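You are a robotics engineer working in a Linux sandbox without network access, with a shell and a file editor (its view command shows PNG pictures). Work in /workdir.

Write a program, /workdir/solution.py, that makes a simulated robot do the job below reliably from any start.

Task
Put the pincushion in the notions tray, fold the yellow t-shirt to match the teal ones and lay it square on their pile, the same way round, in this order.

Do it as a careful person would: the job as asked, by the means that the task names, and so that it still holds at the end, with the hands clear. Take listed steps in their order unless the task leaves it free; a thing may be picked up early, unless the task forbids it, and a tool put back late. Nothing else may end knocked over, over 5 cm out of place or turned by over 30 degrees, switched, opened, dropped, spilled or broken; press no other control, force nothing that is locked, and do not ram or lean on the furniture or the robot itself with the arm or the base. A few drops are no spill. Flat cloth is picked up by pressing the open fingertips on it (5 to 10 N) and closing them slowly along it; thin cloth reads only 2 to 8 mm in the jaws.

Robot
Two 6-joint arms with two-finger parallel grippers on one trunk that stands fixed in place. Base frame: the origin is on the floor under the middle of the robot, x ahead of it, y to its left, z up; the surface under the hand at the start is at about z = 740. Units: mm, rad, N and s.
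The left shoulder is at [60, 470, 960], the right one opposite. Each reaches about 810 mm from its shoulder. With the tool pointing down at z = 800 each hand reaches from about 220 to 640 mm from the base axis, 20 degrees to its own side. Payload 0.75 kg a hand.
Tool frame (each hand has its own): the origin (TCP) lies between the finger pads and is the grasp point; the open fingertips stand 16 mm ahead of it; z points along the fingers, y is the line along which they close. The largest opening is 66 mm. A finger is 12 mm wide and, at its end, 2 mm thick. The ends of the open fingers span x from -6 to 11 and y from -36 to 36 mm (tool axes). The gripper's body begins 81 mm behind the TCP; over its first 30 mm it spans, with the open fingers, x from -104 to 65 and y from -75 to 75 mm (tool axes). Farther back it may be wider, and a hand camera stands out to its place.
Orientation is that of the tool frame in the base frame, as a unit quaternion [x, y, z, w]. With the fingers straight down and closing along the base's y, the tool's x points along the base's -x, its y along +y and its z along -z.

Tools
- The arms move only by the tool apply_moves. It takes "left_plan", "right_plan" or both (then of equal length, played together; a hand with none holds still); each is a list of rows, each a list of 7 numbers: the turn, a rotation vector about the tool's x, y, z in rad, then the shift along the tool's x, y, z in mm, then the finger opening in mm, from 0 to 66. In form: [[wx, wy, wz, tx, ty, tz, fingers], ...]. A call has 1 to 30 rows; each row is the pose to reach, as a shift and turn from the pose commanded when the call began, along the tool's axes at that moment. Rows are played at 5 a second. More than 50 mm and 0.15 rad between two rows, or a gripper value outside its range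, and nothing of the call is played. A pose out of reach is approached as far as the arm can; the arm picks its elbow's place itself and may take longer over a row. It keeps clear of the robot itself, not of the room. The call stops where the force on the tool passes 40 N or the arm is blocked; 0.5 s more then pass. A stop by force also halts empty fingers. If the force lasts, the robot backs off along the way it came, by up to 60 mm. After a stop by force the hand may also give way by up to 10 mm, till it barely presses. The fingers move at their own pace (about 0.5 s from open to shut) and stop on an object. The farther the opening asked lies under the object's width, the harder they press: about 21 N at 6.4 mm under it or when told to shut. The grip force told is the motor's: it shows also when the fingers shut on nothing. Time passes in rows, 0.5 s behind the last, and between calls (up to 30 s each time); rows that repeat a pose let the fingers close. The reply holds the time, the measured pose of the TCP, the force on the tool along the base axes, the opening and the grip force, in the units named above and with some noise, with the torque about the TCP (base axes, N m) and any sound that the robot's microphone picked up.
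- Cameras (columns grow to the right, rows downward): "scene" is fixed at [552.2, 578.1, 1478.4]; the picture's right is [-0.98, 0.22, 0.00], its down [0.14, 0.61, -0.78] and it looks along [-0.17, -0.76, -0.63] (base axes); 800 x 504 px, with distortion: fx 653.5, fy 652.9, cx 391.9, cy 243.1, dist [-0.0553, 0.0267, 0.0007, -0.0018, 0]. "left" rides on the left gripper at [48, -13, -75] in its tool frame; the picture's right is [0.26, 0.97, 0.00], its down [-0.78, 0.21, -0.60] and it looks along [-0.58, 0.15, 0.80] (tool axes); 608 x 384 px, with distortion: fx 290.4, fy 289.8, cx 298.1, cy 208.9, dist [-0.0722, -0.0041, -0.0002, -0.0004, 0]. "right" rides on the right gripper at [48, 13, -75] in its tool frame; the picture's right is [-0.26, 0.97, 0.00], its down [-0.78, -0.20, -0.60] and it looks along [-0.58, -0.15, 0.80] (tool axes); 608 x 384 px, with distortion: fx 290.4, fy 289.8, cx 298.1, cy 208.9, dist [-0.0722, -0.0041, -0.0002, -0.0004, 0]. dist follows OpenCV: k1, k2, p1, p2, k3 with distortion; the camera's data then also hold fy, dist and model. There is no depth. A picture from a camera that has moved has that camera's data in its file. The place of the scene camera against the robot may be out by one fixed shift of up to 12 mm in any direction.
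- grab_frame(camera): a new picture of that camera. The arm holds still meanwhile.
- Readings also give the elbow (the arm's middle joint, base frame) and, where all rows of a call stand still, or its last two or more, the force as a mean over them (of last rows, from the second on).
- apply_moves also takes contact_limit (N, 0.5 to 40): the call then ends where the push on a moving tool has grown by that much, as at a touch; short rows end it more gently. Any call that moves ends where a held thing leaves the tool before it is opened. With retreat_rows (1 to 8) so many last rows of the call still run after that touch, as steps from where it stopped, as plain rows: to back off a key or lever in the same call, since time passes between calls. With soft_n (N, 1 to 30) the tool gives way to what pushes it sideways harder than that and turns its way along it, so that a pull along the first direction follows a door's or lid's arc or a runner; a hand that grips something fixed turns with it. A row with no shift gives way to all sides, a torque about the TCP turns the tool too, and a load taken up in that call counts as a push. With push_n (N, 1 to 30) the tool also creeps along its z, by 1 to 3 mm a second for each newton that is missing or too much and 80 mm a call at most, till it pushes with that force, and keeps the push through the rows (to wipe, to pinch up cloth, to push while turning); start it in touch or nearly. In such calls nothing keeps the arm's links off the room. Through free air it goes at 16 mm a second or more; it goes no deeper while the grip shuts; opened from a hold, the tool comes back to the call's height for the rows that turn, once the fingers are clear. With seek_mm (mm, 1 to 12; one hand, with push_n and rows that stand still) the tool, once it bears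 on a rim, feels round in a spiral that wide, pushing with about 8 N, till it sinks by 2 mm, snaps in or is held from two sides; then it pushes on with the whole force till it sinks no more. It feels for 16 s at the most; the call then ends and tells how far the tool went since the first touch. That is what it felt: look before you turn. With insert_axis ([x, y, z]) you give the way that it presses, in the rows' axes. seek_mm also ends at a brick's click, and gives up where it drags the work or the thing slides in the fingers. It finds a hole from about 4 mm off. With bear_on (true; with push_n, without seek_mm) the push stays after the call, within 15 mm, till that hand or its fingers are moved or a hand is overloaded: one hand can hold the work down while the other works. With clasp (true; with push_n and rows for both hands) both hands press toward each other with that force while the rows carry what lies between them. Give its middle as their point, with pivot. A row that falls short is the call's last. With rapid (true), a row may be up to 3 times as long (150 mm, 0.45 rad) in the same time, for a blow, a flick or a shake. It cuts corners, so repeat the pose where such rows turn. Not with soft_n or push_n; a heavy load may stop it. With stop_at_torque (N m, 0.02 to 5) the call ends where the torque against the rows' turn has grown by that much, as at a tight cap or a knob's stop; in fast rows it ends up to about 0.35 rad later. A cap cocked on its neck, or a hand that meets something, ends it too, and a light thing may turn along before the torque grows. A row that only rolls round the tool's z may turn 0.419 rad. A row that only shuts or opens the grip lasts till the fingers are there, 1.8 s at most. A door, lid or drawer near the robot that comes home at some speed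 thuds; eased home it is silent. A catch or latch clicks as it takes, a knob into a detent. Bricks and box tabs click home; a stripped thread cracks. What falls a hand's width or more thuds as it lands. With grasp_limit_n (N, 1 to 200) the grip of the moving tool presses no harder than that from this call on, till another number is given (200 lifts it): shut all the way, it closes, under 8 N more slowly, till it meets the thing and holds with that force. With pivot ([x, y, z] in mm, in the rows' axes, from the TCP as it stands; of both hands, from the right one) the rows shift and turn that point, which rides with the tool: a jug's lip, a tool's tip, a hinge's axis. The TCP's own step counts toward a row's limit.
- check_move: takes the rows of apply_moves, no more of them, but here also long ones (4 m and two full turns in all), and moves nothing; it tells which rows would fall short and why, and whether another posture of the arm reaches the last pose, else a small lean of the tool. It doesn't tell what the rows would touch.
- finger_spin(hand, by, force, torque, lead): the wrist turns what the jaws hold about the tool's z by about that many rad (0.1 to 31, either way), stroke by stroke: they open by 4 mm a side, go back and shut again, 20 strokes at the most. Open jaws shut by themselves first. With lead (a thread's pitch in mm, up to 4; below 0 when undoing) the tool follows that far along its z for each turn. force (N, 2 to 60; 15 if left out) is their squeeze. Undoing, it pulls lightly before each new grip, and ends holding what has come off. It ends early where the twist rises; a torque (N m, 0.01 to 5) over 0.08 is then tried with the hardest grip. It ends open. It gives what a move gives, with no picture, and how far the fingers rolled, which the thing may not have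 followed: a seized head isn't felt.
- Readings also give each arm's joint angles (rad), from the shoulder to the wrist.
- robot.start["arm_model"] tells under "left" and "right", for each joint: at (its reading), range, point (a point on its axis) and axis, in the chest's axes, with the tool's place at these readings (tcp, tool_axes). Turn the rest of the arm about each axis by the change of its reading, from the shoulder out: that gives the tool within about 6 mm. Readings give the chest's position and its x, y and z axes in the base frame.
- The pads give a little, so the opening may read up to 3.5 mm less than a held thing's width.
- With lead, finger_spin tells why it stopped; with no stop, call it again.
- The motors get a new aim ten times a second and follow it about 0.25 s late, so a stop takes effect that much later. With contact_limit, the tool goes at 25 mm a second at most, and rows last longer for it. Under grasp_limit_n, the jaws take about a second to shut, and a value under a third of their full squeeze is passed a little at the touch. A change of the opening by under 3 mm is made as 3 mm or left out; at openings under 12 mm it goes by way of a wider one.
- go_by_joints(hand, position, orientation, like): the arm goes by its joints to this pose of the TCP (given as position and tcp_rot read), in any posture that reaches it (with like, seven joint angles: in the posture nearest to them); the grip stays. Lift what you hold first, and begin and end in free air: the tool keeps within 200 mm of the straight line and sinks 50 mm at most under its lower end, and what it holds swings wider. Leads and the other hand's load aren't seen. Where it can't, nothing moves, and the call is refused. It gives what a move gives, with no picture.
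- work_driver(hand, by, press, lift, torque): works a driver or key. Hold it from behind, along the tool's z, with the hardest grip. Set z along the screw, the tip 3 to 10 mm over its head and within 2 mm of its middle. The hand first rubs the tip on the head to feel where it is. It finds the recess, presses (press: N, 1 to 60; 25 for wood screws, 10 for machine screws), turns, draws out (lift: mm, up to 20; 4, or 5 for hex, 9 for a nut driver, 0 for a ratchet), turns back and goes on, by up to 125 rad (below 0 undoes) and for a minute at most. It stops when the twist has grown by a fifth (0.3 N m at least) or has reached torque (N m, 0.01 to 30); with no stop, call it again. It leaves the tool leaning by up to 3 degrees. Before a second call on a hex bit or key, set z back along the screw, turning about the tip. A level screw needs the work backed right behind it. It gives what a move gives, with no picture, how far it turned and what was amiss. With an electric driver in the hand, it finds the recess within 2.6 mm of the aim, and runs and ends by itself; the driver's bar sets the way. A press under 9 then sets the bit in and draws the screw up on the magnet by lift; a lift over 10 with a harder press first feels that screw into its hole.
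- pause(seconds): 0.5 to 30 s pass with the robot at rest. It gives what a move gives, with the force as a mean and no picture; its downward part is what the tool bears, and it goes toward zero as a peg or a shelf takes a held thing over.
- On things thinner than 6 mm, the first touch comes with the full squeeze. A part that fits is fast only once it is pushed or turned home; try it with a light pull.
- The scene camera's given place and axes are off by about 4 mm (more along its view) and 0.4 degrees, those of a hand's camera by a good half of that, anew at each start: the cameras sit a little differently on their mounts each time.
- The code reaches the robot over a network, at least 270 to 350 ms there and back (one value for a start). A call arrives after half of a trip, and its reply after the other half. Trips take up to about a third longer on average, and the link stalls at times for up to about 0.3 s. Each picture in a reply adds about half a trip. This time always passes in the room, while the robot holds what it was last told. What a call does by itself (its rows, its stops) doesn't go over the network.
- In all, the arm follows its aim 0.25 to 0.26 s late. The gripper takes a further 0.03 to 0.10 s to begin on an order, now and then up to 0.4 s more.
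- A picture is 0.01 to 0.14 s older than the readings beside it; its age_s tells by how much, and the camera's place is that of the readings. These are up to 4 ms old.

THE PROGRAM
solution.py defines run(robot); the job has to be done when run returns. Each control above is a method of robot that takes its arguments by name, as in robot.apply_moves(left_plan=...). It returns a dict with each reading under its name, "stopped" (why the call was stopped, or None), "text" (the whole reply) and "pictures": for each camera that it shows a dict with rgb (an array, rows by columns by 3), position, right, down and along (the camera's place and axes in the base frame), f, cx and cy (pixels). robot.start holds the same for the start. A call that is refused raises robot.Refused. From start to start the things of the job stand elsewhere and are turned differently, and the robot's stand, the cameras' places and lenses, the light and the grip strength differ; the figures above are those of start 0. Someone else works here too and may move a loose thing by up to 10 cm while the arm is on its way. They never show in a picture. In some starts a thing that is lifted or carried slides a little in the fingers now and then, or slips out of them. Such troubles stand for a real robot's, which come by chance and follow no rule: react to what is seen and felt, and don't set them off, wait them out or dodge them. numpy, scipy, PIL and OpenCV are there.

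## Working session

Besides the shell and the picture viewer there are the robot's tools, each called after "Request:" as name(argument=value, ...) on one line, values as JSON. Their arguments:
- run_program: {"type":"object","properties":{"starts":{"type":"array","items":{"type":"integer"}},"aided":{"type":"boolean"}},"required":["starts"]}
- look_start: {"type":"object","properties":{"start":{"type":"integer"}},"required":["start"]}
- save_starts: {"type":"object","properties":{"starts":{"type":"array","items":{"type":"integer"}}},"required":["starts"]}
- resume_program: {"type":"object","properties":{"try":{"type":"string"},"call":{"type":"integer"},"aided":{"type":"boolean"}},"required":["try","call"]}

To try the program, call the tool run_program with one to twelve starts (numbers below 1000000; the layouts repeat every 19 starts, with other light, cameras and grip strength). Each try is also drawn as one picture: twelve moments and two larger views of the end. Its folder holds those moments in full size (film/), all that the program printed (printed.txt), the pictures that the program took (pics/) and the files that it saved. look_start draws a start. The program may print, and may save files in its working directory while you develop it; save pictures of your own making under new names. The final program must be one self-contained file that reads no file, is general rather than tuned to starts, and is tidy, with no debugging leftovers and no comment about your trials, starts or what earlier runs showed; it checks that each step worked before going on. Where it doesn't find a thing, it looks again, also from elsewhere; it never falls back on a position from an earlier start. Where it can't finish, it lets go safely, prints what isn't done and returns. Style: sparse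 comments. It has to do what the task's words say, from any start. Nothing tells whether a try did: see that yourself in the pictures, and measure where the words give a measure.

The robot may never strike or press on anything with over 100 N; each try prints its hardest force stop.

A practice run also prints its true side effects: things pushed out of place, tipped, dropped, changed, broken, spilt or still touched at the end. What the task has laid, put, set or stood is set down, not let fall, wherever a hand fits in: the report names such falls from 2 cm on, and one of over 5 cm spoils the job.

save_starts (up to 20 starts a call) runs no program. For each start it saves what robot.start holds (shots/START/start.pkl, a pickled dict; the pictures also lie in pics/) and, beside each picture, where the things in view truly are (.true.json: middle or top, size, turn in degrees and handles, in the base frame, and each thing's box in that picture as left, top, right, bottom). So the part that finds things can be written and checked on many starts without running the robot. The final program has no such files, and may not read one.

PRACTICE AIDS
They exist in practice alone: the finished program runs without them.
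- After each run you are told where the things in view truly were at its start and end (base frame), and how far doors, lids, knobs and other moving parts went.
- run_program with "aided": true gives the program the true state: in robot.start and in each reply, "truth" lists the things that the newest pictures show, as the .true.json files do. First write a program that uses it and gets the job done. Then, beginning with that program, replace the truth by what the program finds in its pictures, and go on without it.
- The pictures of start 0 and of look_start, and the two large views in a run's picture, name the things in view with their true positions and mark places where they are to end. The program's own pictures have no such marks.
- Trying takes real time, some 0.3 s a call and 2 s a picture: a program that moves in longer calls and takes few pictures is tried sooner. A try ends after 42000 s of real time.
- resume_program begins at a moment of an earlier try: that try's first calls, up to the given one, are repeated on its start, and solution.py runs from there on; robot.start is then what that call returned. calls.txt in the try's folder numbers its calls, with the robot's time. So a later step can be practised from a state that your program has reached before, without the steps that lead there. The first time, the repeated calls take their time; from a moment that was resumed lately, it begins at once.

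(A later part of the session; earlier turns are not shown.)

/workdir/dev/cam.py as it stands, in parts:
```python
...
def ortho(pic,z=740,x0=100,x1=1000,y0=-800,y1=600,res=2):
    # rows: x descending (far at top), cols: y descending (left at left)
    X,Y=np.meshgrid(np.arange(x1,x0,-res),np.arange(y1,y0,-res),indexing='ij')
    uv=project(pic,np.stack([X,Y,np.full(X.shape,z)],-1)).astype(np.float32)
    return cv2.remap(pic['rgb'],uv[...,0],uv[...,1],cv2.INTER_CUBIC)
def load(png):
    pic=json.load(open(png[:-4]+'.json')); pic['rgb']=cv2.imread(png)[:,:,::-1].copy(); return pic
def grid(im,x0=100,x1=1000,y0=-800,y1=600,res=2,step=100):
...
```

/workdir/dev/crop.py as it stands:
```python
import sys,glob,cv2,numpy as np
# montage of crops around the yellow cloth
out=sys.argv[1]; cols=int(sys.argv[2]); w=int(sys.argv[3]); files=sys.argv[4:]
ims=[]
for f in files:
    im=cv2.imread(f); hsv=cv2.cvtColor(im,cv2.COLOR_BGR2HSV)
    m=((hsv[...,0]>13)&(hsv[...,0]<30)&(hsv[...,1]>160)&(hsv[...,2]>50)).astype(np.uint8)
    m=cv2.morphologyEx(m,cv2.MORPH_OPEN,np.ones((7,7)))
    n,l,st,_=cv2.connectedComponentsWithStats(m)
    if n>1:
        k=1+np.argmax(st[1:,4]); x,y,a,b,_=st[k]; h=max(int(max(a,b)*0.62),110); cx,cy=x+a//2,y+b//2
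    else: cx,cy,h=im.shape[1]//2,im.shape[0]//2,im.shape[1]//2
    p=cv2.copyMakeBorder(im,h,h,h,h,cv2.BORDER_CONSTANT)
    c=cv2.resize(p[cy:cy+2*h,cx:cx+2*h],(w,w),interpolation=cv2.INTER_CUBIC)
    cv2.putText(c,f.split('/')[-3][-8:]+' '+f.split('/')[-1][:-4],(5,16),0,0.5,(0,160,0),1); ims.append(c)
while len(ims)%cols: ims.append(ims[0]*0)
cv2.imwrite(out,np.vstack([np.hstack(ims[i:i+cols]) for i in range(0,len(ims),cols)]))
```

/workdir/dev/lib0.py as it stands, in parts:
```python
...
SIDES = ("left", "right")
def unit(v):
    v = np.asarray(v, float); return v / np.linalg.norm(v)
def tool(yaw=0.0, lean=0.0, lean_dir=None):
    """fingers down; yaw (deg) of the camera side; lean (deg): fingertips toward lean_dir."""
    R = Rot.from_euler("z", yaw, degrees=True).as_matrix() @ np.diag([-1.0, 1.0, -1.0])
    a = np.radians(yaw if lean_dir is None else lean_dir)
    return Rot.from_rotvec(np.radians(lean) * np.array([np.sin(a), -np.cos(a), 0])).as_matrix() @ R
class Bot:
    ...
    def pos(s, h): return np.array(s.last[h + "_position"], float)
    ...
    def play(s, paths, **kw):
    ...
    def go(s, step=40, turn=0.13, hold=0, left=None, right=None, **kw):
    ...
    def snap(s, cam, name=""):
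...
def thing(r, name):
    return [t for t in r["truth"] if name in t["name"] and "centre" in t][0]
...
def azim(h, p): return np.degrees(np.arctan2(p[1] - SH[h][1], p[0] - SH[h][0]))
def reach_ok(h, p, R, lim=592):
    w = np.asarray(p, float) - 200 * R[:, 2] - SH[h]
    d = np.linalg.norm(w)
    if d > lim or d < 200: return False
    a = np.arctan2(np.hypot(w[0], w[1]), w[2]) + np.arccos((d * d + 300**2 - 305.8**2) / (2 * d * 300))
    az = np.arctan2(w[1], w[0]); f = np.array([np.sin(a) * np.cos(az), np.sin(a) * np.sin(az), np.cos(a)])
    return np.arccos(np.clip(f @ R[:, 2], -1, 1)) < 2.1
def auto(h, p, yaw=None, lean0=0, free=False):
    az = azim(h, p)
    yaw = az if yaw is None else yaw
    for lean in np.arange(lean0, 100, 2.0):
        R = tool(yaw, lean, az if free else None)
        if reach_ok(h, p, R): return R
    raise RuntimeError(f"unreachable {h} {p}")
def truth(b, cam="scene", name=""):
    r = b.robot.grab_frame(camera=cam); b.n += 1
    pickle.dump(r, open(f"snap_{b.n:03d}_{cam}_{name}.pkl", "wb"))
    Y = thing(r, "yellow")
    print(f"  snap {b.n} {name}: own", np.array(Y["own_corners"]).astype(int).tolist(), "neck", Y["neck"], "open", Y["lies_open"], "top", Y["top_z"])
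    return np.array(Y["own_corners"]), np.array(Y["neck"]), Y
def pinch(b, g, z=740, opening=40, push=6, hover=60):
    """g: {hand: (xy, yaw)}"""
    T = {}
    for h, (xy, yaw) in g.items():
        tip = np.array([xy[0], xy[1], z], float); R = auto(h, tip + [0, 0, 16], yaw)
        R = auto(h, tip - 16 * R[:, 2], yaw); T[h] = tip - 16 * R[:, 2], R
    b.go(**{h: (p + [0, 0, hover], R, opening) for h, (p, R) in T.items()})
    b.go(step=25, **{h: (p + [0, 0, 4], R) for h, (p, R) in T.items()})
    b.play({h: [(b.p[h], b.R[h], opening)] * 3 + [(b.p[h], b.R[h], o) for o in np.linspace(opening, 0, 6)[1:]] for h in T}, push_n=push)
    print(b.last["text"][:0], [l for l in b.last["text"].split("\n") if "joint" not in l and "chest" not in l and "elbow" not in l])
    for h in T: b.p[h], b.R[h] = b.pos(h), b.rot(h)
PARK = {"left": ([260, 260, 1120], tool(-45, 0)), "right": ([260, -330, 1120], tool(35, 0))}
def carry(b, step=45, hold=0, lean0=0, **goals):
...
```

View /workdir/tmp/m0.png

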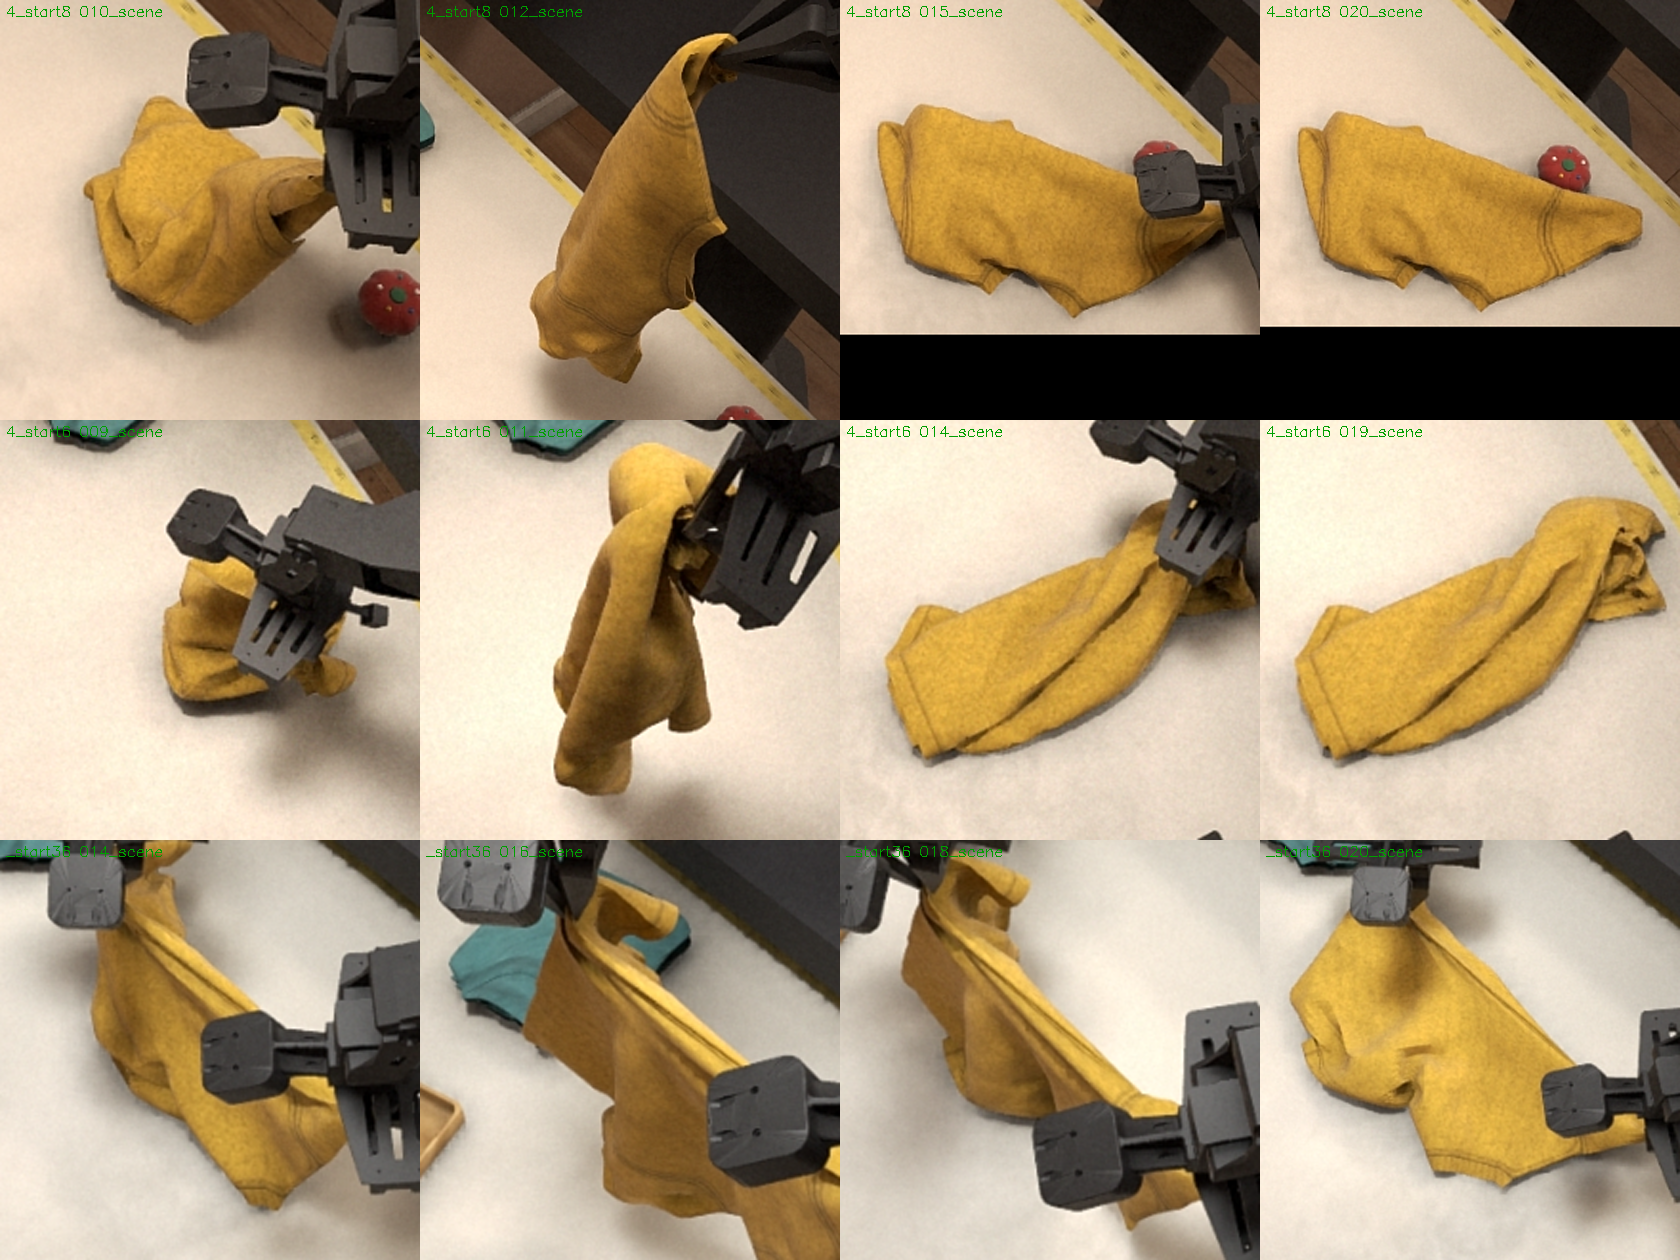

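```bash
cd /workdir; python3 - <<'EOF'
s=open('dev/lib0.py').read()
s=s.replace('''    print(b.last["text"][:0], [l for l in b.last["text"].split("\\n") if "joint" not in l and "chest" not in l and "elbow" not in l])\n''','')
s+='''
def release(b, hands, up=90):
    b.play({h: [(b.p[h] + [0, 0, dz], b.R[h], 45) for dz in (1, 3, 6, 30, 60, up)] for h in hands})
def gap(b): return np.linalg.norm(b.pos("left") - b.pos("right"))
def seq(b, step=45, turn=0.13, hold=0, lean0=0, **ways):
    """several waypoints per hand in one call"""
    paths = {h: [] for h in ways}; cur = {h: (b.p[h], b.R[h]) for h in ways}
    for k in range(len(next(iter(ways.values())))):
        G = {}; n = 1
        for h in ways:
            w = ways[h][k]
            p, R = (np.array(w[0], float), w[1]) if len(w) == 2 else (np.array(w, float), auto(h, w, lean0=lean0))
            v = Rot.from_matrix(R @ cur[h][1].T).as_rotvec(); G[h] = p, R, v
            n = max(n, int(np.ceil(np.linalg.norm(p - cur[h][0]) / step)), int(np.ceil(np.linalg.norm(v) / turn)))
        for h, (p, R, v) in G.items():
            paths[h] += [(cur[h][0] + (p - cur[h][0]) * u, Rot.from_rotvec(v * u).as_matrix() @ cur[h][1], b.g[h]) for u in np.arange(1, n + 1) / n]
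            cur[h] = p, R
    for h in ways: paths[h] += [paths[h][-1]] * hold
    return b.play(paths, **({"rapid": True} if step > 50 else {}))
def clear_pin(b):
    P = np.array(thing(b.robot.start, "pincushion")["centre"]); T = np.array([t for t in b.robot.start["truth"] if "top" in t][0]["top"])
    h = "right"; R = auto(h, P + [0, 0, 60]); P = P + [0, 0, 4]
    b.go(left=PARK["left"][:0] + ([250, 400, 1120], tool(-20)))
    b.go(right=([P[0], P[1] - 100, 950], R, 66)); b.go(right=(P - 60 * R[:, 2], R, 66), hold=2); b.snap("right", "pin")
    b.go(right=(P, R), step=15, hold=1); b.snap("right", "pin"); b.go(right=(None, None, 30)); 
    seq(b, right=[(P + [0, 0, 60], R), (P + [0, -100, 200], R), T + [0, 30, 150], T + [0, 30, 24]], hold=2)
    b.go(right=(None, None, 64)); b.go(right=(b.p[h] + [0, 0, 150],)); b.go(**PARK)
'''
open('dev/lib0.py','w').write(s)
EOF
cat > dev/e3.py <<'EOF'
def calib(b):
    rng = np.random.default_rng(1)
    b.go(left=([250, 400, 1150], tool(-20)), right=([250, -400, 1150], tool(20)))
    b.snap("scene", "cal")
    for h, sg in (("left", 1), ("right", -1)):
        k = 0
        while k < 24:
            p = np.array([rng.uniform(300, 600), sg * rng.uniform(-80, 230 if sg > 0 else 420), rng.uniform(930, 1230)])
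            R = tool(azim(h, p) + rng.uniform(-50, 50), rng.uniform(-35, 25), azim(h, p) + rng.uniform(-30, 30))
            if not reach_ok(h, p, R, 585): continue
            k += 1
            b.go(**{h: (p, R)}, hold=1); last = dict(b.last); b.snap(h, "cal")
            pickle.dump(last, open(f"read_{b.n:03d}.pkl", "wb"))
        b.go(**{h: ([250, 400 * sg, 1150], tool(-20 * sg))})
def run(robot):
    b = Bot(robot); t0 = time.time()
    cam = robot.start["pictures"]["scene"]["position"]
    if min(abs(cam[0] - 785.4), abs(cam[0] - 653.5)) > 1 and abs(thing(robot.start, "yellow")["centre"][0] - 360) > 1:
        calib(b); print("wall", time.time() - t0); return
    clear_pin(b)
    C, neck, Y = truth(b)
    inw = lambda p, d: (p + d * unit((np.array(Y["centre"]) - p) * [1, 1, 0]))[:2]
    pinch(b, {"left": (inw(C[2], 10), None)}, hover=120)
    seq(b, left=[b.p["left"] + [0, 0, 100], [430, 0, 1000], [430, -20, 1290]])
    if abs(cam[0] - 653.5) > 1:
        p, R = b.p["left"], b.R["left"]
        b.play({"left": [(p + [0, 0, dz], R, 0) for dz in (-90, 0, -90, 0, -90, 0)]}, rapid=True)
    C, neck, Y = truth(b, name="hang")
    seq(b, left=[[430, -60, 1150], [430, 250, 800]])
    C, neck, Y = truth(b, name="laid")
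    A = b.pos("left"); k = np.argmax(np.linalg.norm(C - A, axis=1)); print("far corner", k)
    pinch(b, {"right": (inw(C[k], 12), None)})
    seq(b, left=[[430, 200, 900], [480, 230, 1080]], right=[b.p["right"] + [0, 0, 120], [480, -230, 1080]], hold=1)
    print("gap", gap(b)); C, neck, Y = truth(b, name="two")
    d = gap(b) / 2 - 3
    seq(b, left=[[560, d, 1040], [330, d, 790]], right=[[560, -d, 1040], [330, -d, 790]])
    release(b, ["right"]); b.go(right=PARK["right"])
    C, neck, Y = truth(b, name="laid2")
    pinch(b, {"right": (inw(C[3], 12), None)})
    seq(b, left=[[400, 200, 900], [480, 205, 1120]], right=[b.p["right"] + [0, 0, 120], [480, -205, 1120]], hold=1)
    print("gap", gap(b)); C, neck, Y = truth(b, name="two")
    d = gap(b) / 2 - 3
    seq(b, left=[[600, d, 1060], [330, d, 790]], right=[[600, -d, 1060], [330, -d, 790]])
    release(b, SIDES); b.go(**PARK)
    C, neck, Y = truth(b, name="laid3")
    print("wall", time.time() - t0)
EOF
cat dev/lib0.py dev/e3.py > solution.py
```

```text
(no output)
```

Request:
run_program(starts=[8,6,36,1,4,12], aided=true)

```text
start 8: the program ran to its end; ended at 91 s after 38 calls; force stops 0; side effects: none; picture: runs/005_start8/film.png
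truly, at the start (base frame, mm): pincushion middle [327.0, 175.0, 756.0], turned -85.0 degrees; notions tray top [648.0, -386.0, 745.0], turned -126.0 degrees; yellow t-shirt middle [441.0, -43.0, 770.0], its own corners (two of the hem, then the upper outer ends) [[385.0, -55.0, 741.0], [403.0, 7.0, 741.0], [431.0, 54.0, 741.0], [483.0, -65.0, 741.0]], the middle of its top edge [433.0, 9.0, 773.0], 22% lying open; folded teal t-shirt middle [425.0, -396.0, 770.0], turned -92.0 degrees; folded teal t-shirt middle [419.0, -403.0, 750.0], turned -95.0 degrees
truly, at the end (base frame, mm): pincushion middle [637.0, -353.0, 761.0], turned -157.0 degrees; notions tray top [645.0, -382.0, 745.0], turned -124.0 degrees; yellow t-shirt middle [378.0, -59.0, 750.0], its own corners (two of the hem, then the upper outer ends) [[514.0, -225.0, 745.0], [529.0, 64.0, 747.0], [344.0, 159.0, 753.0], [333.0, -214.0, 749.0]], the middle of its top edge [389.0, -19.0, 746.0], 56% lying open; folded teal t-shirt middle [425.0, -396.0, 770.0], turned -92.0 degrees; folded teal t-shirt middle [419.0, -403.0, 750.0], turned -95.0 degrees
] rot [0.9 2.1 5.3] F [-0.2, 15.6, -3.1] open 7.1 
gap 381.85854710874287
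  snap 6 two: own [[433, -179, 839], [442, 63, 830], [448, 207, 1058], [451, -195, 1021]] neck [472.0, -9.0, 1001.0] open 0.19 top 1072.0
  t=61.6 wall=76.7 left cmd [330.  187.9 790. ] err [-1.3 -8.3 -0.8] rot [-1.1 -0.8 -0.8] F [1.0, -5.7, 2.3] open 3.1 
  t=61.6 wall=76.7 right cmd [ 330.  -187.9  790. ] err [-2.   9.5  1.5] rot [ 0.7 -0.5  0.9] F [1.1, 6.3, 1.7] open 6.8 
  t=63.6 wall=36.6 right cmd [ 330.  -187.9  880. ] err [ -5.7  -4.  -13.4] rot [-1.5  1.2  0.4] F [-0.4, 0.4, -2.4] open 44.5 
  t=66.0 wall=28.4 right cmd [ 260. -330. 1120.] err [-1.3  1.  -9.2] rot [-0.9  1.   0. ] F [-0.5, 0.3, -3.0] open 44.5 
  snap 7 laid2: own [[432, -186, 747], [563, 71, 744], [319, 202, 773], [322, -75, 748]] neck [399.0, 68.0, 746.0] open 0.55 top 786.0
  t=69.5 wall=30.7 right cmd [327.5 -64.3 816. ] err [-3.7 -7.4 -7.4] rot [-1.2  0.5 -0.4] F [-3.7, -5.5, 1.1] open 39.8 
  t=70.9 wall=17.3 right cmd [327.5 -64.3 760. ] err [ 0.2 -1.4  1.5] rot [-0.2 -0.1 -0.3] F [-0.3, -0.7, 8.1] open 39.4 
  t=78.9 wall=130.1 right cmd [327.5 -64.3 760. ] err [-1.6  0.5  1.1] rot [ 0.1 -0.1  0.1] F [0.4, 0.5, 8.5] open 8.5 
  t=82.3 wall=42.7 left cmd [ 480.  205. 1120.] err [ -9.4 -12.4  -9.8] rot [-0.3  0.8 -1.9] F [-10.0, 2.3, -5.8] open 3.1 
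  t=82.3 wall=42.7 right cmd [ 480. -205. 1120.] err [-5.1 11.9 -8.5] rot [-0.2  1.2  1.6] F [-4.7, 2.0, -2.8] open 7.5 
gap 385.72615934105374
  snap 8 two: own [[464, -208, 891], [473, 49, 859], [460, 203, 1095], [475, -199, 1091]] neck [519.0, -3.0, 1049.0] open 0.22 top 1126.0
  t=86.2 wall=44.0 left cmd [330.  189.9 790. ] err [ 1.2 -3.1 -1.8] rot [-0.7 -0.5 -0.3] F [0.6, -2.7, 1.8] open 3.1 
  t=86.2 wall=44.0 right cmd [ 330.  -189.9  790. ] err [1.6 1.9 0.9] rot [ 0.2 -0.2  0.6] F [0.8, 3.1, 2.2] open 7.1 
  t=88.3 wall=15.7 left cmd [330.  189.9 880. ] err [ -5.    4.2 -15.4] rot [ 1.2  1.  -0.3] F [-0.1, 0.5, -2.6] open 45.6 
  t=88.3 wall=15.8 right cmd [ 330.  -189.9  880. ] err [ -3.1  -5.3 -13.5] rot [-1.4  1.3  0.3] F [-0.2, 0.9, -4.2] open 45.2 
  t=90.7 wall=2.1 left cmd [ 260.  260. 1120.] err [ -1.    2.3 -12.9] rot [ 0.8  0.4 -0.2] F [0.8, 0.5, -3.4] open 45.6 
  t=90.7 wall=2.1 right cmd [ 260. -330. 1120.] err [-0.1  2.1 -8.8] rot [-1.   1.1  0.3] F [0.0, 0.4, -2.6] open 45.2 
  snap 9 laid3: own [[514, -225, 745], [529, 64, 747], [344, 159, 753], [333, -214, 749]] neck [389.0, -19.0, 746.0] open 0.56 top 783.0
wall 991.3319215774536

start 6: the program crashed; ended at 71 s after 28 calls; force stops 0; side effects: new tee is still touched; picture: runs/005_start6/film.png
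truly, at the start (base frame, mm): pincushion middle [270.0, 206.0, 756.0], turned -138.0 degrees; notions tray top [606.0, -446.0, 745.0], turned -126.0 degrees; yellow t-shirt middle [382.0, -97.0, 770.0], its own corners (two of the hem, then the upper outer ends) [[332.0, -123.0, 741.0], [332.0, -59.0, 741.0], [346.0, -6.0, 741.0], [429.0, -105.0, 741.0]], the middle of its top edge [361.0, -48.0, 772.0], 22% lying open; folded teal t-shirt middle [363.0, -457.0, 770.0], turned -76.0 degrees; folded teal t-shirt middle [359.0, -461.0, 750.0], turned -79.0 degrees; notions tray middle [606.0, -446.0, 751.0], turned -126.0 degrees; binding reel middle [589.0, -495.0, 753.0], turned -141.0 degrees
truly, at the end (base frame, mm): pincushion middle [295.0, 224.0, 756.0], turned -132.0 degrees; notions tray top [606.0, -445.0, 745.0], turned -125.0 degrees; yellow t-shirt middle [483.0, 246.0, 760.0], its own corners (two of the hem, then the upper outer ends) [[417.0, 277.0, 742.0], [480.0, 298.0, 791.0], [327.0, 239.0, 780.0], [576.0, 300.0, 741.0]], the middle of its top edge [519.0, 251.0, 805.0], 27% lying open; folded teal t-shirt middle [363.0, -457.0, 770.0], turned -76.0 degrees; folded teal t-shirt middle [359.0, -461.0, 750.0], turned -79.0 degrees
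g left the tool; the commanded pose is now the measured one
t: 62.3
left_position: [480.3, 231.9, 1070.9]
left_tcp_rot: [0.26, 0.965, 0.004, -0.009]
left_ft_force: [-0.2, 0.0, -0.1]
left_torque: [-0.02, -0.07, 0.0]
left_opening: 3.6
left_grasp_force: 27.8
left_joint angles: [0.517, 0.504, 0.0, 0.81, -0.002, 1.85, -0.012]
left_elbow: [230.8, 372.9, 1194.0]
right_position: [484.1, -231.0, 1061.3]
right_tcp_rot: [-0.254, 0.967, -0.006, -0.019]
right_ft_force: [5.9, 2.5, 3.6]
right_torque: [-0.03, 0.08, 0.01]
right_opening: 0.0
right_grasp_force: 22.1
right_joint angles: [0.513, 0.532, 0.0, 0.794, -0.002, 1.855, -0.002]
right_elbow: [237.1, -369.9, 1188.0]
left joints allow a turn about the tool's z of: [2.967, -2.967]
right joints allow a turn about the tool's z of: [2.967, -2.967]
chest position: [-0.0, -0.1, 960.0]
chest axes: [[1.0, 0.0, 0.0], [0.0, 1.0, 0.0], [0.0, 0.0, 1.0]]
stopped in row 10 (right hand): the held thing left the tool; the commanded pose is now the measured one
gap 463.0151293424438
  snap 6 two: own [[417, 277, 743], [494, 341, 788], [470, 240, 1057], [575, 298, 741]] neck [519.0, 308.0, 890.0] open 0.15 top 1072.0
  t=65.8 wall=38.4 left cmd [330.  228.5 790. ] err [ 5.9 -0.9  5.8] rot [-0.5 -0.9 -0. ] F [0.2, -0.4, 2.2] open 3.6 
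  t=65.8 wall=38.4 right cmd [ 330.  -228.5  790. ] err [2.6 0.2 6.5] rot [ 0.3 -0.7 -0.1] F [0.7, 0.0, 1.4] open 0.0 
  t=67.9 wall=28.4 right cmd [ 330.  -228.5  880. ] err [-3.4 -3.7 -4.9] rot [-0.7  0.6 -0.1] F [-0.5, -0.5, -2.8] open 45.4 
  t=70.1 wall=30.6 right cmd [ 260. -330. 1120.] err [-2.7 -1.5 -2.8] rot [-0.3  0.3  0.2] F [-0.4, 0.6, -2.1] open 45.4 
  snap 7 laid2: own [[417, 277, 742], [480, 298, 791], [327, 239, 780], [576, 300, 741]] neck [519.0, 251.0, 805.0] open 0.27 top 810.0
Traceback (most recent call last):
  File "solution.py", line 168, in run
    pinch(b, {"right": (inw(C[3], 12), None)})
    ~~~~~^^^^^^^^^^^^^^^^^^^^^^^^^^^^^^^^^^^^^
  File "solution.py", line 94, in pinch
    tip = np.array([xy[0], xy[1], z], float); R = auto(h, tip + [0, 0, 16], yaw)
                                                  ~~~~^^^^^^^^^^^^^^^^^^^^^^^^^^
  File "solution.py", line 83, in auto
    raise RuntimeError(f"unreachable {h} {p}")
RuntimeError: unreachable right [565.6 294.  756. ]

start 36: the program ran to its end; ended at 90 s after 38 calls; force stops 0; side effects: none; picture: runs/005_start36/film.png
truly, at the start (base frame, mm): pincushion middle [318.0, 205.0, 756.0], turned 129.0 degrees; notions tray top [559.0, -352.0, 745.0], turned -74.0 degrees; yellow t-shirt middle [360.0, -60.0, 770.0], its own corners (two of the hem, then the upper outer ends) [[306.0, -78.0, 741.0], [316.0, -15.0, 741.0], [339.0, 35.0, 741.0], [405.0, -76.0, 741.0]], the middle of its top edge [346.0, -9.0, 773.0], 21% lying open; folded teal t-shirt middle [314.0, -347.0, 770.0], turned -79.0 degrees; folded teal t-shirt middle [309.0, -352.0, 750.0], turned -81.0 degrees; notions tray middle [559.0, -352.0, 751.0], turned -74.0 degrees
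truly, at the end (base frame, mm): pincushion middle [539.0, -327.0, 761.0], turned 80.0 degrees; notions tray top [559.0, -352.0, 745.0], turned -74.0 degrees; yellow t-shirt middle [418.0, 13.0, 746.0], its own corners (two of the hem, then the upper outer ends) [[579.0, -92.0, 742.0], [589.0, 146.0, 752.0], [329.0, 214.0, 755.0], [323.0, -208.0, 747.0]], the middle of its top edge [401.0, 11.0, 746.0], 73% lying open; folded teal t-shirt middle [314.0, -347.0, 770.0], turned -79.0 degrees; folded teal t-shirt middle [309.0, -352.0, 750.0], turned -81.0 degrees
2.4] F [-1.5, 7.6, -3.5] open 3.1 
gap 415.80489415109105
  snap 6 two: own [[451, -124, 796], [458, 122, 804], [457, 213, 1055], [464, -219, 1019]] neck [518.0, -3.0, 1021.0] open 0.25 top 1071.0
  t=65.7 wall=35.5 left cmd [330.  204.9 790. ] err [ 1.7 -5.  -1.4] rot [ 0.  -0.3 -0.6] F [1.8, -3.3, 2.9] open 4.1 
  t=65.7 wall=35.5 right cmd [ 330.  -204.9  790. ] err [ 2.3  1.5 -1.4] rot [ 0.5 -0.3  0.1] F [1.8, 4.4, 1.6] open 3.1 
  t=67.7 wall=28.1 right cmd [ 330.  -204.9  880. ] err [ -4.6  -5.7 -14.3] rot [-1.3  1.7  0.1] F [-1.2, 0.0, -3.1] open 44.5 
  t=69.9 wall=29.3 right cmd [ 260. -330. 1120.] err [ -0.9  -0.7 -11.8] rot [-0.7  1.1  0. ] F [-0.1, 0.0, -3.2] open 44.5 
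  snap 7 laid2: own [[523, -117, 742], [557, 111, 742], [322, 211, 771], [335, -168, 742]] neck [407.0, 36.0, 746.0] open 0.63 top 787.0
  t=73.0 wall=33.3 right cmd [ 338.6 -156.6  816. ] err [-2.3 -9.2 -4.7] rot [-0.8  0.6 -0.7] F [-3.9, -5.0, 0.8] open 39.6 
  t=74.4 wall=13.0 right cmd [ 338.6 -156.6  760. ] err [ 1.5 -3.6  0.6] rot [ 0.  -0.  -0.7] F [-1.5, -1.3, 7.4] open 39.4 
  t=77.8 wall=50.0 right cmd [ 338.6 -156.6  760. ] err [-0.6 -1.3  0.2] rot [ 0.1  0.  -0.2] F [-2.6, -1.9, 8.1] open 2.2 
  t=80.8 wall=30.0 left cmd [ 480.  205. 1120.] err [-3.7 -4.4 -8.9] rot [ 0.9  0.7 -0.8] F [-11.0, 6.1, -7.3] open 4.1 
  t=80.8 wall=30.0 right cmd [ 480. -205. 1120.] err [-1.9  0.  -9.6] rot [-0.6  0.8  0.7] F [-8.6, -6.4, -6.8] open 2.2 
gap 405.6045981001695
  snap 8 two: own [[491, -109, 799], [479, 151, 820], [468, 207, 1096], [467, -208, 1090]] neck [538.0, 7.0, 1059.0] open 0.22 top 1114.0
  t=84.8 wall=39.6 left cmd [330.  199.8 790. ] err [ 1.5  3.7 -3.3] rot [ 0.2 -0.3 -0.1] F [1.0, -1.3, 2.8] open 4.1 
  t=84.8 wall=39.6 right cmd [ 330.  -199.8  790. ] err [ 1.9 -2.4 -0.6] rot [-0.3 -0.1  0.1] F [1.6, 0.9, 2.2] open 2.0 
  t=86.8 wall=11.3 left cmd [330.  199.8 880. ] err [ -3.5   8.2 -15.3] rot [ 1.7  1.  -0. ] F [0.0, 0.6, -3.7] open 44.7 
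  t=86.8 wall=11.3 right cmd [ 330.  -199.8  880. ] err [ -3.1  -7.2 -13.1] rot [-1.4  1.   0. ] F [-0.4, -0.8, -2.9] open 44.9 
  t=89.2 wall=2.0 left cmd [ 260.  260. 1120.] err [ -0.1   2.9 -12.3] rot [ 1.5  0.6 -0. ] F [0.8, 0.2, -3.9] open 44.7 
  t=89.2 wall=2.0 right cmd [ 260. -330. 1120.] err [ 2.3 -0.4 -9.4] rot [-0.8  1.1  0.1] F [-0.1, 0.3, -3.0] open 44.9 
  snap 9 laid3: own [[579, -92, 742], [589, 146, 752], [329, 214, 755], [323, -208, 747]] neck [401.0, 11.0, 746.0] open 0.73 top 768.0
wall 977.7276813983917

start 1: the program ran to its end; ended at 162 s after 100 calls; force stops 0; side effects: none; picture: runs/005_start1/film.png
truly, at the start (base frame, mm): pincushion middle [306.0, 87.0, 756.0], turned 37.0 degrees; notions tray top [605.0, -369.0, 745.0], turned -76.0 degrees; yellow t-shirt middle [426.0, -86.0, 770.0], its own corners (two of the hem, then the upper outer ends) [[381.0, -121.0, 741.0], [370.0, -58.0, 741.0], [375.0, -3.0, 741.0], [474.0, -87.0, 741.0]], the middle of its top edge [396.0, -43.0, 772.0], 21% lying open; folded teal t-shirt middle [365.0, -385.0, 770.0], turned -70.0 degrees; folded teal t-shirt middle [362.0, -390.0, 750.0], turned -72.0 degrees; notions tray middle [605.0, -369.0, 751.0], turned -76.0 degrees; binding reel middle [632.0, -414.0, 753.0], turned -91.0 degrees
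truly, at the end (base frame, mm): pincushion middle [306.0, 87.0, 756.0], turned 37.0 degrees; notions tray top [605.0, -369.0, 745.0], turned -76.0 degrees; yellow t-shirt middle [426.0, -86.0, 770.0], its own corners (two of the hem, then the upper outer ends) [[381.0, -121.0, 741.0], [370.0, -58.0, 741.0], [375.0, -3.0, 741.0], [474.0, -87.0, 741.0]], the middle of its top edge [396.0, -43.0, 772.0], 21% lying open; folded teal t-shirt middle [365.0, -385.0, 770.0], turned -70.0 degrees; folded teal t-shirt middle [362.0, -390.0, 750.0], turned -72.0 degrees
al wall=1.1
    {'name': 'yellow t-shirt', 'centre': [426.0, -86.0, 770.0], 'corners': [[507.0, -43.0, 762.0], [352.0, -12.0, 745.0], [339.0, -155.0, 744.0], [493.0, -130.0, 774.0]], 'top_z': 839.0, 'own_corners': [[381.0, -121.0, 741.0], [370.0, -58.0, 741.0], [375.0, -3.0, 741.0], [474.0, -87.0, 741.0]], 'lies_open': 0.21, 'neck': [396.0, -43.0, 772.0]}
  t=148.5 wall=1.6 right cmd [ 463.2 -249.3  964.5] err [-2.9 -0.8  0. ] rot [-0.2  0.5  0.4] F [-6.7, -1.6, -1.6] open 66.0 
  snap 46 right cal wall=0.9
    {'name': 'yellow t-shirt', 'centre': [426.0, -86.0, 770.0], 'corners': [[507.0, -43.0, 762.0], [352.0, -12.0, 745.0], [339.0, -155.0, 744.0], [493.0, -130.0, 774.0]], 'top_z': 839.0, 'own_corners': [[381.0, -121.0, 741.0], [370.0, -58.0, 741.0], [375.0, -3.0, 741.0], [474.0, -87.0, 741.0]], 'lies_open': 0.21, 'neck': [396.0, -43.0, 772.0]}
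  t=152.4 wall=2.4 right cmd [ 468.  -259.7 1025.8] err [ 0.1 -1.9  0.7] rot [-0.   0.4 -0.5] F [-9.9, -4.8, -3.1] open 66.0 
  snap 47 right cal wall=0.9
    {'name': 'yellow t-shirt', 'centre': [426.0, -86.0, 770.0], 'corners': [[507.0, -43.0, 762.0], [352.0, -12.0, 745.0], [339.0, -155.0, 744.0], [493.0, -130.0, 774.0]], 'top_z': 839.0, 'own_corners': [[381.0, -121.0, 741.0], [370.0, -58.0, 741.0], [375.0, -3.0, 741.0], [474.0, -87.0, 741.0]], 'lies_open': 0.21, 'neck': [396.0, -43.0, 772.0]}
  t=155.0 wall=1.7 right cmd [ 303.3 -239.6  999.5] err [ 3.3  0.2 -3.2] rot [-0.5  0.1 -0.6] F [6.7, 4.6, 0.9] open 66.0 
  snap 48 right cal wall=1.1
    {'name': 'yellow t-shirt', 'centre': [426.0, -86.0, 770.0], 'corners': [[507.0, -43.0, 762.0], [352.0, -12.0, 745.0], [339.0, -155.0, 744.0], [493.0, -130.0, 774.0]], 'top_z': 839.0, 'own_corners': [[381.0, -121.0, 741.0], [370.0, -58.0, 741.0], [375.0, -3.0, 741.0], [474.0, -87.0, 741.0]], 'lies_open': 0.21, 'neck': [396.0, -43.0, 772.0]}
  t=158.9 wall=2.3 right cmd [ 416.2 -360.5 1030.2] err [-1.7  1.8 -5.6] rot [0.3 1.3 0.4] F [0.5, -0.5, -3.5] open 66.0 
  snap 49 right cal wall=0.7
    {'name': 'yellow t-shirt', 'centre': [426.0, -86.0, 770.0], 'corners': [[507.0, -43.0, 762.0], [352.0, -12.0, 745.0], [339.0, -155.0, 744.0], [493.0, -130.0, 774.0]], 'top_z': 839.0, 'own_corners': [[381.0, -121.0, 741.0], [370.0, -58.0, 741.0], [375.0, -3.0, 741.0], [474.0, -87.0, 741.0]], 'lies_open': 0.21, 'neck': [396.0, -43.0, 772.0]}
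  t=161.5 wall=1.6 right cmd [ 250. -400. 1150.] err [ 1.3 -0.4 -0.1] rot [ 0.6 -0.1 -0.5] F [2.3, -0.3, 1.2] open 66.0 
wall 145.97972178459167

start 4: the program ran to its end; ended at 160 s after 100 calls; force stops 0; side effects: none; picture: runs/005_start4/film.png
truly, at the start (base frame, mm): pincushion middle [285.0, 117.0, 756.0], turned 53.0 degrees; notions tray top [616.0, -370.0, 745.0], turned -72.0 degrees; yellow t-shirt middle [424.0, -6.0, 770.0], its own corners (two of the hem, then the upper outer ends) [[381.0, -43.0, 741.0], [366.0, 19.0, 741.0], [367.0, 74.0, 741.0], [472.0, -3.0, 741.0]], the middle of its top edge [391.0, 36.0, 772.0], 21% lying open; folded teal t-shirt middle [398.0, -420.0, 770.0], turned -82.0 degrees; folded teal t-shirt middle [393.0, -425.0, 750.0], turned -85.0 degrees; notions tray middle [616.0, -370.0, 751.0], turned -72.0 degrees; binding reel middle [646.0, -413.0, 753.0], turned -87.0 degrees; fabric bolt middle [800.0, -501.0, 794.0], turned -90.0 degrees; fabric bolt middle [800.0, -509.0, 758.0], turned -93.0 degrees
truly, at the end (base frame, mm): pincushion middle [285.0, 117.0, 756.0], turned 53.0 degrees; notions tray top [616.0, -370.0, 745.0], turned -72.0 degrees; yellow t-shirt middle [424.0, -6.0, 770.0], its own corners (two of the hem, then the upper outer ends) [[381.0, -43.0, 741.0], [366.0, 19.0, 741.0], [367.0, 74.0, 741.0], [472.0, -3.0, 741.0]], the middle of its top edge [391.0, 36.0, 772.0], 21% lying open; folded teal t-shirt middle [398.0, -420.0, 770.0], turned -82.0 degrees; folded teal t-shirt middle [393.0, -425.0, 750.0], turned -85.0 degrees
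 [5.8, 1.7, 1.2] open 66.0 
  snap 45 right cal wall=1.1
    {'name': 'yellow t-shirt', 'centre': [424.0, -6.0, 770.0], 'corners': [[509.0, 36.0, 766.0], [345.0, 64.0, 745.0], [341.0, -80.0, 744.0], [468.0, -69.0, 804.0]], 'top_z': 839.0, 'own_corners': [[381.0, -43.0, 741.0], [366.0, 19.0, 741.0], [367.0, 74.0, 741.0], [472.0, -3.0, 741.0]], 'lies_open': 0.21, 'neck': [391.0, 36.0, 772.0]}
  t=146.5 wall=1.5 right cmd [ 463.2 -249.3  964.5] err [-3.1  0.4 -1. ] rot [-0.8  0.3  0.5] F [-6.1, -2.6, -0.4] open 66.0 
  snap 46 right cal wall=0.9
    {'name': 'yellow t-shirt', 'centre': [424.0, -6.0, 770.0], 'corners': [[509.0, 36.0, 766.0], [345.0, 64.0, 745.0], [341.0, -80.0, 744.0], [468.0, -69.0, 804.0]], 'top_z': 839.0, 'own_corners': [[381.0, -43.0, 741.0], [366.0, 19.0, 741.0], [367.0, 74.0, 741.0], [472.0, -3.0, 741.0]], 'lies_open': 0.21, 'neck': [391.0, 36.0, 772.0]}
  t=150.3 wall=2.3 right cmd [ 468.  -259.7 1025.8] err [ 1.2 -2.7  0.8] rot [-0.2 -0.1 -0.8] F [-9.4, -4.7, -4.1] open 66.0 
  snap 47 right cal wall=0.8
    {'name': 'yellow t-shirt', 'centre': [424.0, -6.0, 770.0], 'corners': [[509.0, 36.0, 766.0], [345.0, 64.0, 745.0], [341.0, -80.0, 744.0], [468.0, -69.0, 804.0]], 'top_z': 839.0, 'own_corners': [[381.0, -43.0, 741.0], [366.0, 19.0, 741.0], [367.0, 74.0, 741.0], [472.0, -3.0, 741.0]], 'lies_open': 0.21, 'neck': [391.0, 36.0, 772.0]}
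  t=153.1 wall=1.7 right cmd [ 303.3 -239.6  999.5] err [ 4.  1. -5.] rot [-1.  -0.2 -0.8] F [6.0, 5.2, 1.6] open 66.0 
  snap 48 right cal wall=1.2
    {'name': 'yellow t-shirt', 'centre': [424.0, -6.0, 770.0], 'corners': [[509.0, 36.0, 766.0], [345.0, 64.0, 745.0], [341.0, -80.0, 744.0], [468.0, -69.0, 804.0]], 'top_z': 839.0, 'own_corners': [[381.0, -43.0, 741.0], [366.0, 19.0, 741.0], [367.0, 74.0, 741.0], [472.0, -3.0, 741.0]], 'lies_open': 0.21, 'neck': [391.0, 36.0, 772.0]}
  t=156.9 wall=2.4 right cmd [ 416.2 -360.5 1030.2] err [-2.8  2.5 -7. ] rot [-0.2  1.   0.5] F [0.4, -0.5, -2.9] open 66.0 
  snap 49 right cal wall=0.7
    {'name': 'yellow t-shirt', 'centre': [424.0, -6.0, 770.0], 'corners': [[509.0, 36.0, 766.0], [345.0, 64.0, 745.0], [341.0, -80.0, 744.0], [468.0, -69.0, 804.0]], 'top_z': 839.0, 'own_corners': [[381.0, -43.0, 741.0], [366.0, 19.0, 741.0], [367.0, 74.0, 741.0], [472.0, -3.0, 741.0]], 'lies_open': 0.21, 'neck': [391.0, 36.0, 772.0]}
  t=159.5 wall=1.6 right cmd [ 250. -400. 1150.] err [ 1.4  1.5 -2. ] rot [ 0.1 -0.5 -0.7] F [2.5, -0.2, 1.9] open 66.0 
wall 145.96401619911194

start 12: the program ran to its end; ended at 152 s after 100 calls; force stops 0; side effects: none; picture: runs/005_start12/film.png
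truly, at the start (base frame, mm): pincushion middle [347.0, 258.0, 756.0], turned -101.0 degrees; notions tray top [554.0, -243.0, 745.0], turned -84.0 degrees; yellow t-shirt middle [494.0, 44.0, 770.0], its own corners (two of the hem, then the upper outer ends) [[443.0, 18.0, 741.0], [444.0, 82.0, 741.0], [459.0, 135.0, 741.0], [541.0, 35.0, 741.0]], the middle of its top edge [473.0, 93.0, 773.0], 22% lying open; folded teal t-shirt middle [343.0, -369.0, 770.0], turned -91.0 degrees; folded teal t-shirt middle [337.0, -376.0, 750.0], turned -94.0 degrees; notions tray middle [554.0, -243.0, 751.0], turned -84.0 degrees; binding reel middle [574.0, -291.0, 753.0], turned -99.0 degrees
truly, at the end (base frame, mm): pincushion middle [347.0, 258.0, 756.0], turned -101.0 degrees; notions tray top [554.0, -243.0, 745.0], turned -84.0 degrees; yellow t-shirt middle [494.0, 44.0, 770.0], its own corners (two of the hem, then the upper outer ends) [[443.0, 18.0, 741.0], [444.0, 82.0, 741.0], [459.0, 135.0, 741.0], [541.0, 35.0, 741.0]], the middle of its top edge [473.0, 93.0, 773.0], 22% lying open; folded teal t-shirt middle [343.0, -369.0, 770.0], turned -91.0 degrees; folded teal t-shirt middle [337.0, -376.0, 750.0], turned -94.0 degrees
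3] F [6.5, 2.5, 0.0] open 66.0 
  snap 45 right cal wall=1.1
    {'name': 'yellow t-shirt', 'centre': [494.0, 44.0, 770.0], 'corners': [[587.0, 63.0, 766.0], [435.0, 131.0, 745.0], [396.0, -7.0, 744.0], [521.0, -28.0, 804.0]], 'top_z': 839.0, 'own_corners': [[443.0, 18.0, 741.0], [444.0, 82.0, 741.0], [459.0, 135.0, 741.0], [541.0, 35.0, 741.0]], 'lies_open': 0.22, 'neck': [473.0, 93.0, 773.0]}
  t=139.3 wall=1.5 right cmd [ 463.2 -249.3  964.5] err [-6.   1.   0.4] rot [0.2 0.8 0.7] F [-6.6, -3.4, -1.3] open 66.0 
  snap 46 right cal wall=0.8
    {'name': 'yellow t-shirt', 'centre': [494.0, 44.0, 770.0], 'corners': [[587.0, 63.0, 766.0], [435.0, 131.0, 745.0], [396.0, -7.0, 744.0], [521.0, -28.0, 804.0]], 'top_z': 839.0, 'own_corners': [[443.0, 18.0, 741.0], [444.0, 82.0, 741.0], [459.0, 135.0, 741.0], [541.0, 35.0, 741.0]], 'lies_open': 0.22, 'neck': [473.0, 93.0, 773.0]}
  t=143.1 wall=2.3 right cmd [ 468.  -259.7 1025.8] err [ 1.  -1.8 -0.4] rot [ 0.4  0.2 -0.6] F [-9.8, -4.3, -4.2] open 66.0 
  snap 47 right cal wall=0.8
    {'name': 'yellow t-shirt', 'centre': [494.0, 44.0, 770.0], 'corners': [[587.0, 63.0, 766.0], [435.0, 131.0, 745.0], [396.0, -7.0, 744.0], [521.0, -28.0, 804.0]], 'top_z': 839.0, 'own_corners': [[443.0, 18.0, 741.0], [444.0, 82.0, 741.0], [459.0, 135.0, 741.0], [541.0, 35.0, 741.0]], 'lies_open': 0.22, 'neck': [473.0, 93.0, 773.0]}
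  t=145.6 wall=1.6 right cmd [ 303.3 -239.6  999.5] err [ 2.8 -0.7 -2.9] rot [ 0.   0.3 -0.4] F [7.1, 6.1, 1.6] open 66.0 
  snap 48 right cal wall=1.1
    {'name': 'yellow t-shirt', 'centre': [494.0, 44.0, 770.0], 'corners': [[587.0, 63.0, 766.0], [435.0, 131.0, 745.0], [396.0, -7.0, 744.0], [521.0, -28.0, 804.0]], 'top_z': 839.0, 'own_corners': [[443.0, 18.0, 741.0], [444.0, 82.0, 741.0], [459.0, 135.0, 741.0], [541.0, 35.0, 741.0]], 'lies_open': 0.22, 'neck': [473.0, 93.0, 773.0]}
  t=149.2 wall=2.5 right cmd [ 416.2 -360.5 1030.2] err [-2.3  2.4 -9.2] rot [0.5 1.6 0.5] F [0.0, -0.5, -4.0] open 66.0 
  snap 49 right cal wall=0.8
    {'name': 'yellow t-shirt', 'centre': [494.0, 44.0, 770.0], 'corners': [[587.0, 63.0, 766.0], [435.0, 131.0, 745.0], [396.0, -7.0, 744.0], [521.0, -28.0, 804.0]], 'top_z': 839.0, 'own_corners': [[443.0, 18.0, 741.0], [444.0, 82.0, 741.0], [459.0, 135.0, 741.0], [541.0, 35.0, 741.0]], 'lies_open': 0.22, 'neck': [473.0, 93.0, 773.0]}
  t=151.7 wall=1.6 right cmd [ 250. -400. 1150.] err [ 2.7  0.4 -1. ] rot [ 0.8 -0.2 -0.7] F [3.6, 0.4, 4.7] open 66.0 
wall 140.54595232009888
```

```bash
cd /workdir; for s in 8 6 36; do echo == $s; grep -E "own|far corner|^gap" runs/005_start$s/printed.txt | grep -v "'name'" | cut -c1-170; done; python3 dev/crop.py tmp/m0.png 6 320 $(ls runs/005_start8/pics/*scene.png | tail -6) $(ls runs/005_start36/pics/*scene.png | tail -6)  $(ls runs/005_start6/pics/*scene.png | tail -4); python3 -c "
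import sys; sys.path.insert(0,'dev')
from cam import *
import glob
ims=[]
for s in [8,36]:
  for k in [-3,-1]:
    p=load(sorted(glob.glob(f'runs/005_start{s}/pics/*scene.png'))[k]); kw=dict(x0=220,x1=720,y0=-320,y1=320,res=0.8)
    ims.append(grid(ortho(p,z=745,**kw),**kw)[:,:,::-1])
cv2.imwrite('tmp/m1.png',np.vstack([np.hstack(ims[:2]),np.hstack(ims[2:])]))
"
```

```text
== 8
  snap 3 : own [[385, -55, 741], [403, 7, 741], [431, 54, 741], [483, -65, 741]] neck [433.0, 9.0, 773.0] open 0.22 top 839.0
  snap 4 hang: own [[417, -25, 850], [472, -16, 991], [437, -21, 1259], [472, -12, 891]] neck [429.0, 30.0, 1114.0] open 0.11 top 1290.0
  snap 5 laid: own [[423, -33, 742], [485, -13, 757], [416, 257, 786], [491, -60, 741]] neck [489.0, 114.0, 742.0] open 0.39 top 799.0
far corner 3
gap 381.85854710874287
  snap 6 two: own [[433, -179, 839], [442, 63, 830], [448, 207, 1058], [451, -195, 1021]] neck [472.0, -9.0, 1001.0] open 0.19 top 1072.0
  snap 7 laid2: own [[432, -186, 747], [563, 71, 744], [319, 202, 773], [322, -75, 748]] neck [399.0, 68.0, 746.0] open 0.55 top 786.0
gap 385.72615934105374
  snap 8 two: own [[464, -208, 891], [473, 49, 859], [460, 203, 1095], [475, -199, 1091]] neck [519.0, -3.0, 1049.0] open 0.22 top 1126.0
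  snap 9 laid3: own [[514, -225, 745], [529, 64, 747], [344, 159, 753], [333, -214, 749]] neck [389.0, -19.0, 746.0] open 0.56 top 783.0
== 6
  snap 3 : own [[332, -123, 741], [332, -59, 741], [346, -6, 741], [429, -105, 741]] neck [361.0, -48.0, 772.0] open 0.22 top 839.0
  snap 4 hang: own [[434, -31, 843], [502, -50, 988], [451, -24, 1242], [498, -32, 879]] neck [457.0, 27.0, 1096.0] open 0.11 top 1273.0
  snap 5 laid: own [[425, -34, 741], [509, -13, 748], [420, 256, 782], [494, -79, 741]] neck [495.0, 105.0, 742.0] open 0.35 top 811.0
far corner 3
gap 463.0151293424438
  snap 6 two: own [[417, 277, 743], [494, 341, 788], [470, 240, 1057], [575, 298, 741]] neck [519.0, 308.0, 890.0] open 0.15 top 1072.0
  snap 7 laid2: own [[417, 277, 742], [480, 298, 791], [327, 239, 780], [576, 300, 741]] neck [519.0, 251.0, 805.0] open 0.27 top 810.0
== 36
  snap 3 : own [[306, -78, 741], [316, -15, 741], [339, 35, 741], [405, -76, 741]] neck [346.0, -9.0, 773.0] open 0.21 top 839.0
  snap 4 hang: own [[470, -36, 865], [486, 46, 1012], [440, -24, 1260], [481, -55, 894]] neck [487.0, 14.0, 1111.0] open 0.1 top 1289.0
  snap 5 laid: own [[480, -68, 741], [451, 50, 742], [421, 255, 782], [477, -117, 742]] neck [479.0, 82.0, 749.0] open 0.34 top 799.0
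far corner 3
gap 415.80489415109105
  snap 6 two: own [[451, -124, 796], [458, 122, 804], [457, 213, 1055], [464, -219, 1019]] neck [518.0, -3.0, 1021.0] open 0.25 top 1071.0
  snap 7 laid2: own [[523, -117, 742], [557, 111, 742], [322, 211, 771], [335, -168, 742]] neck [407.0, 36.0, 746.0] open 0.63 top 787.0
gap 405.6045981001695
  snap 8 two: own [[491, -109, 799], [479, 151, 820], [468, 207, 1096], [467, -208, 1090]] neck [538.0, 7.0, 1059.0] open 0.22 top 1114.0
  snap 9 laid3: own [[579, -92, 742], [589, 146, 752], [329, 214, 755], [323, -208, 747]] neck [401.0, 11.0, 746.0] open 0.73 top 768.0
```

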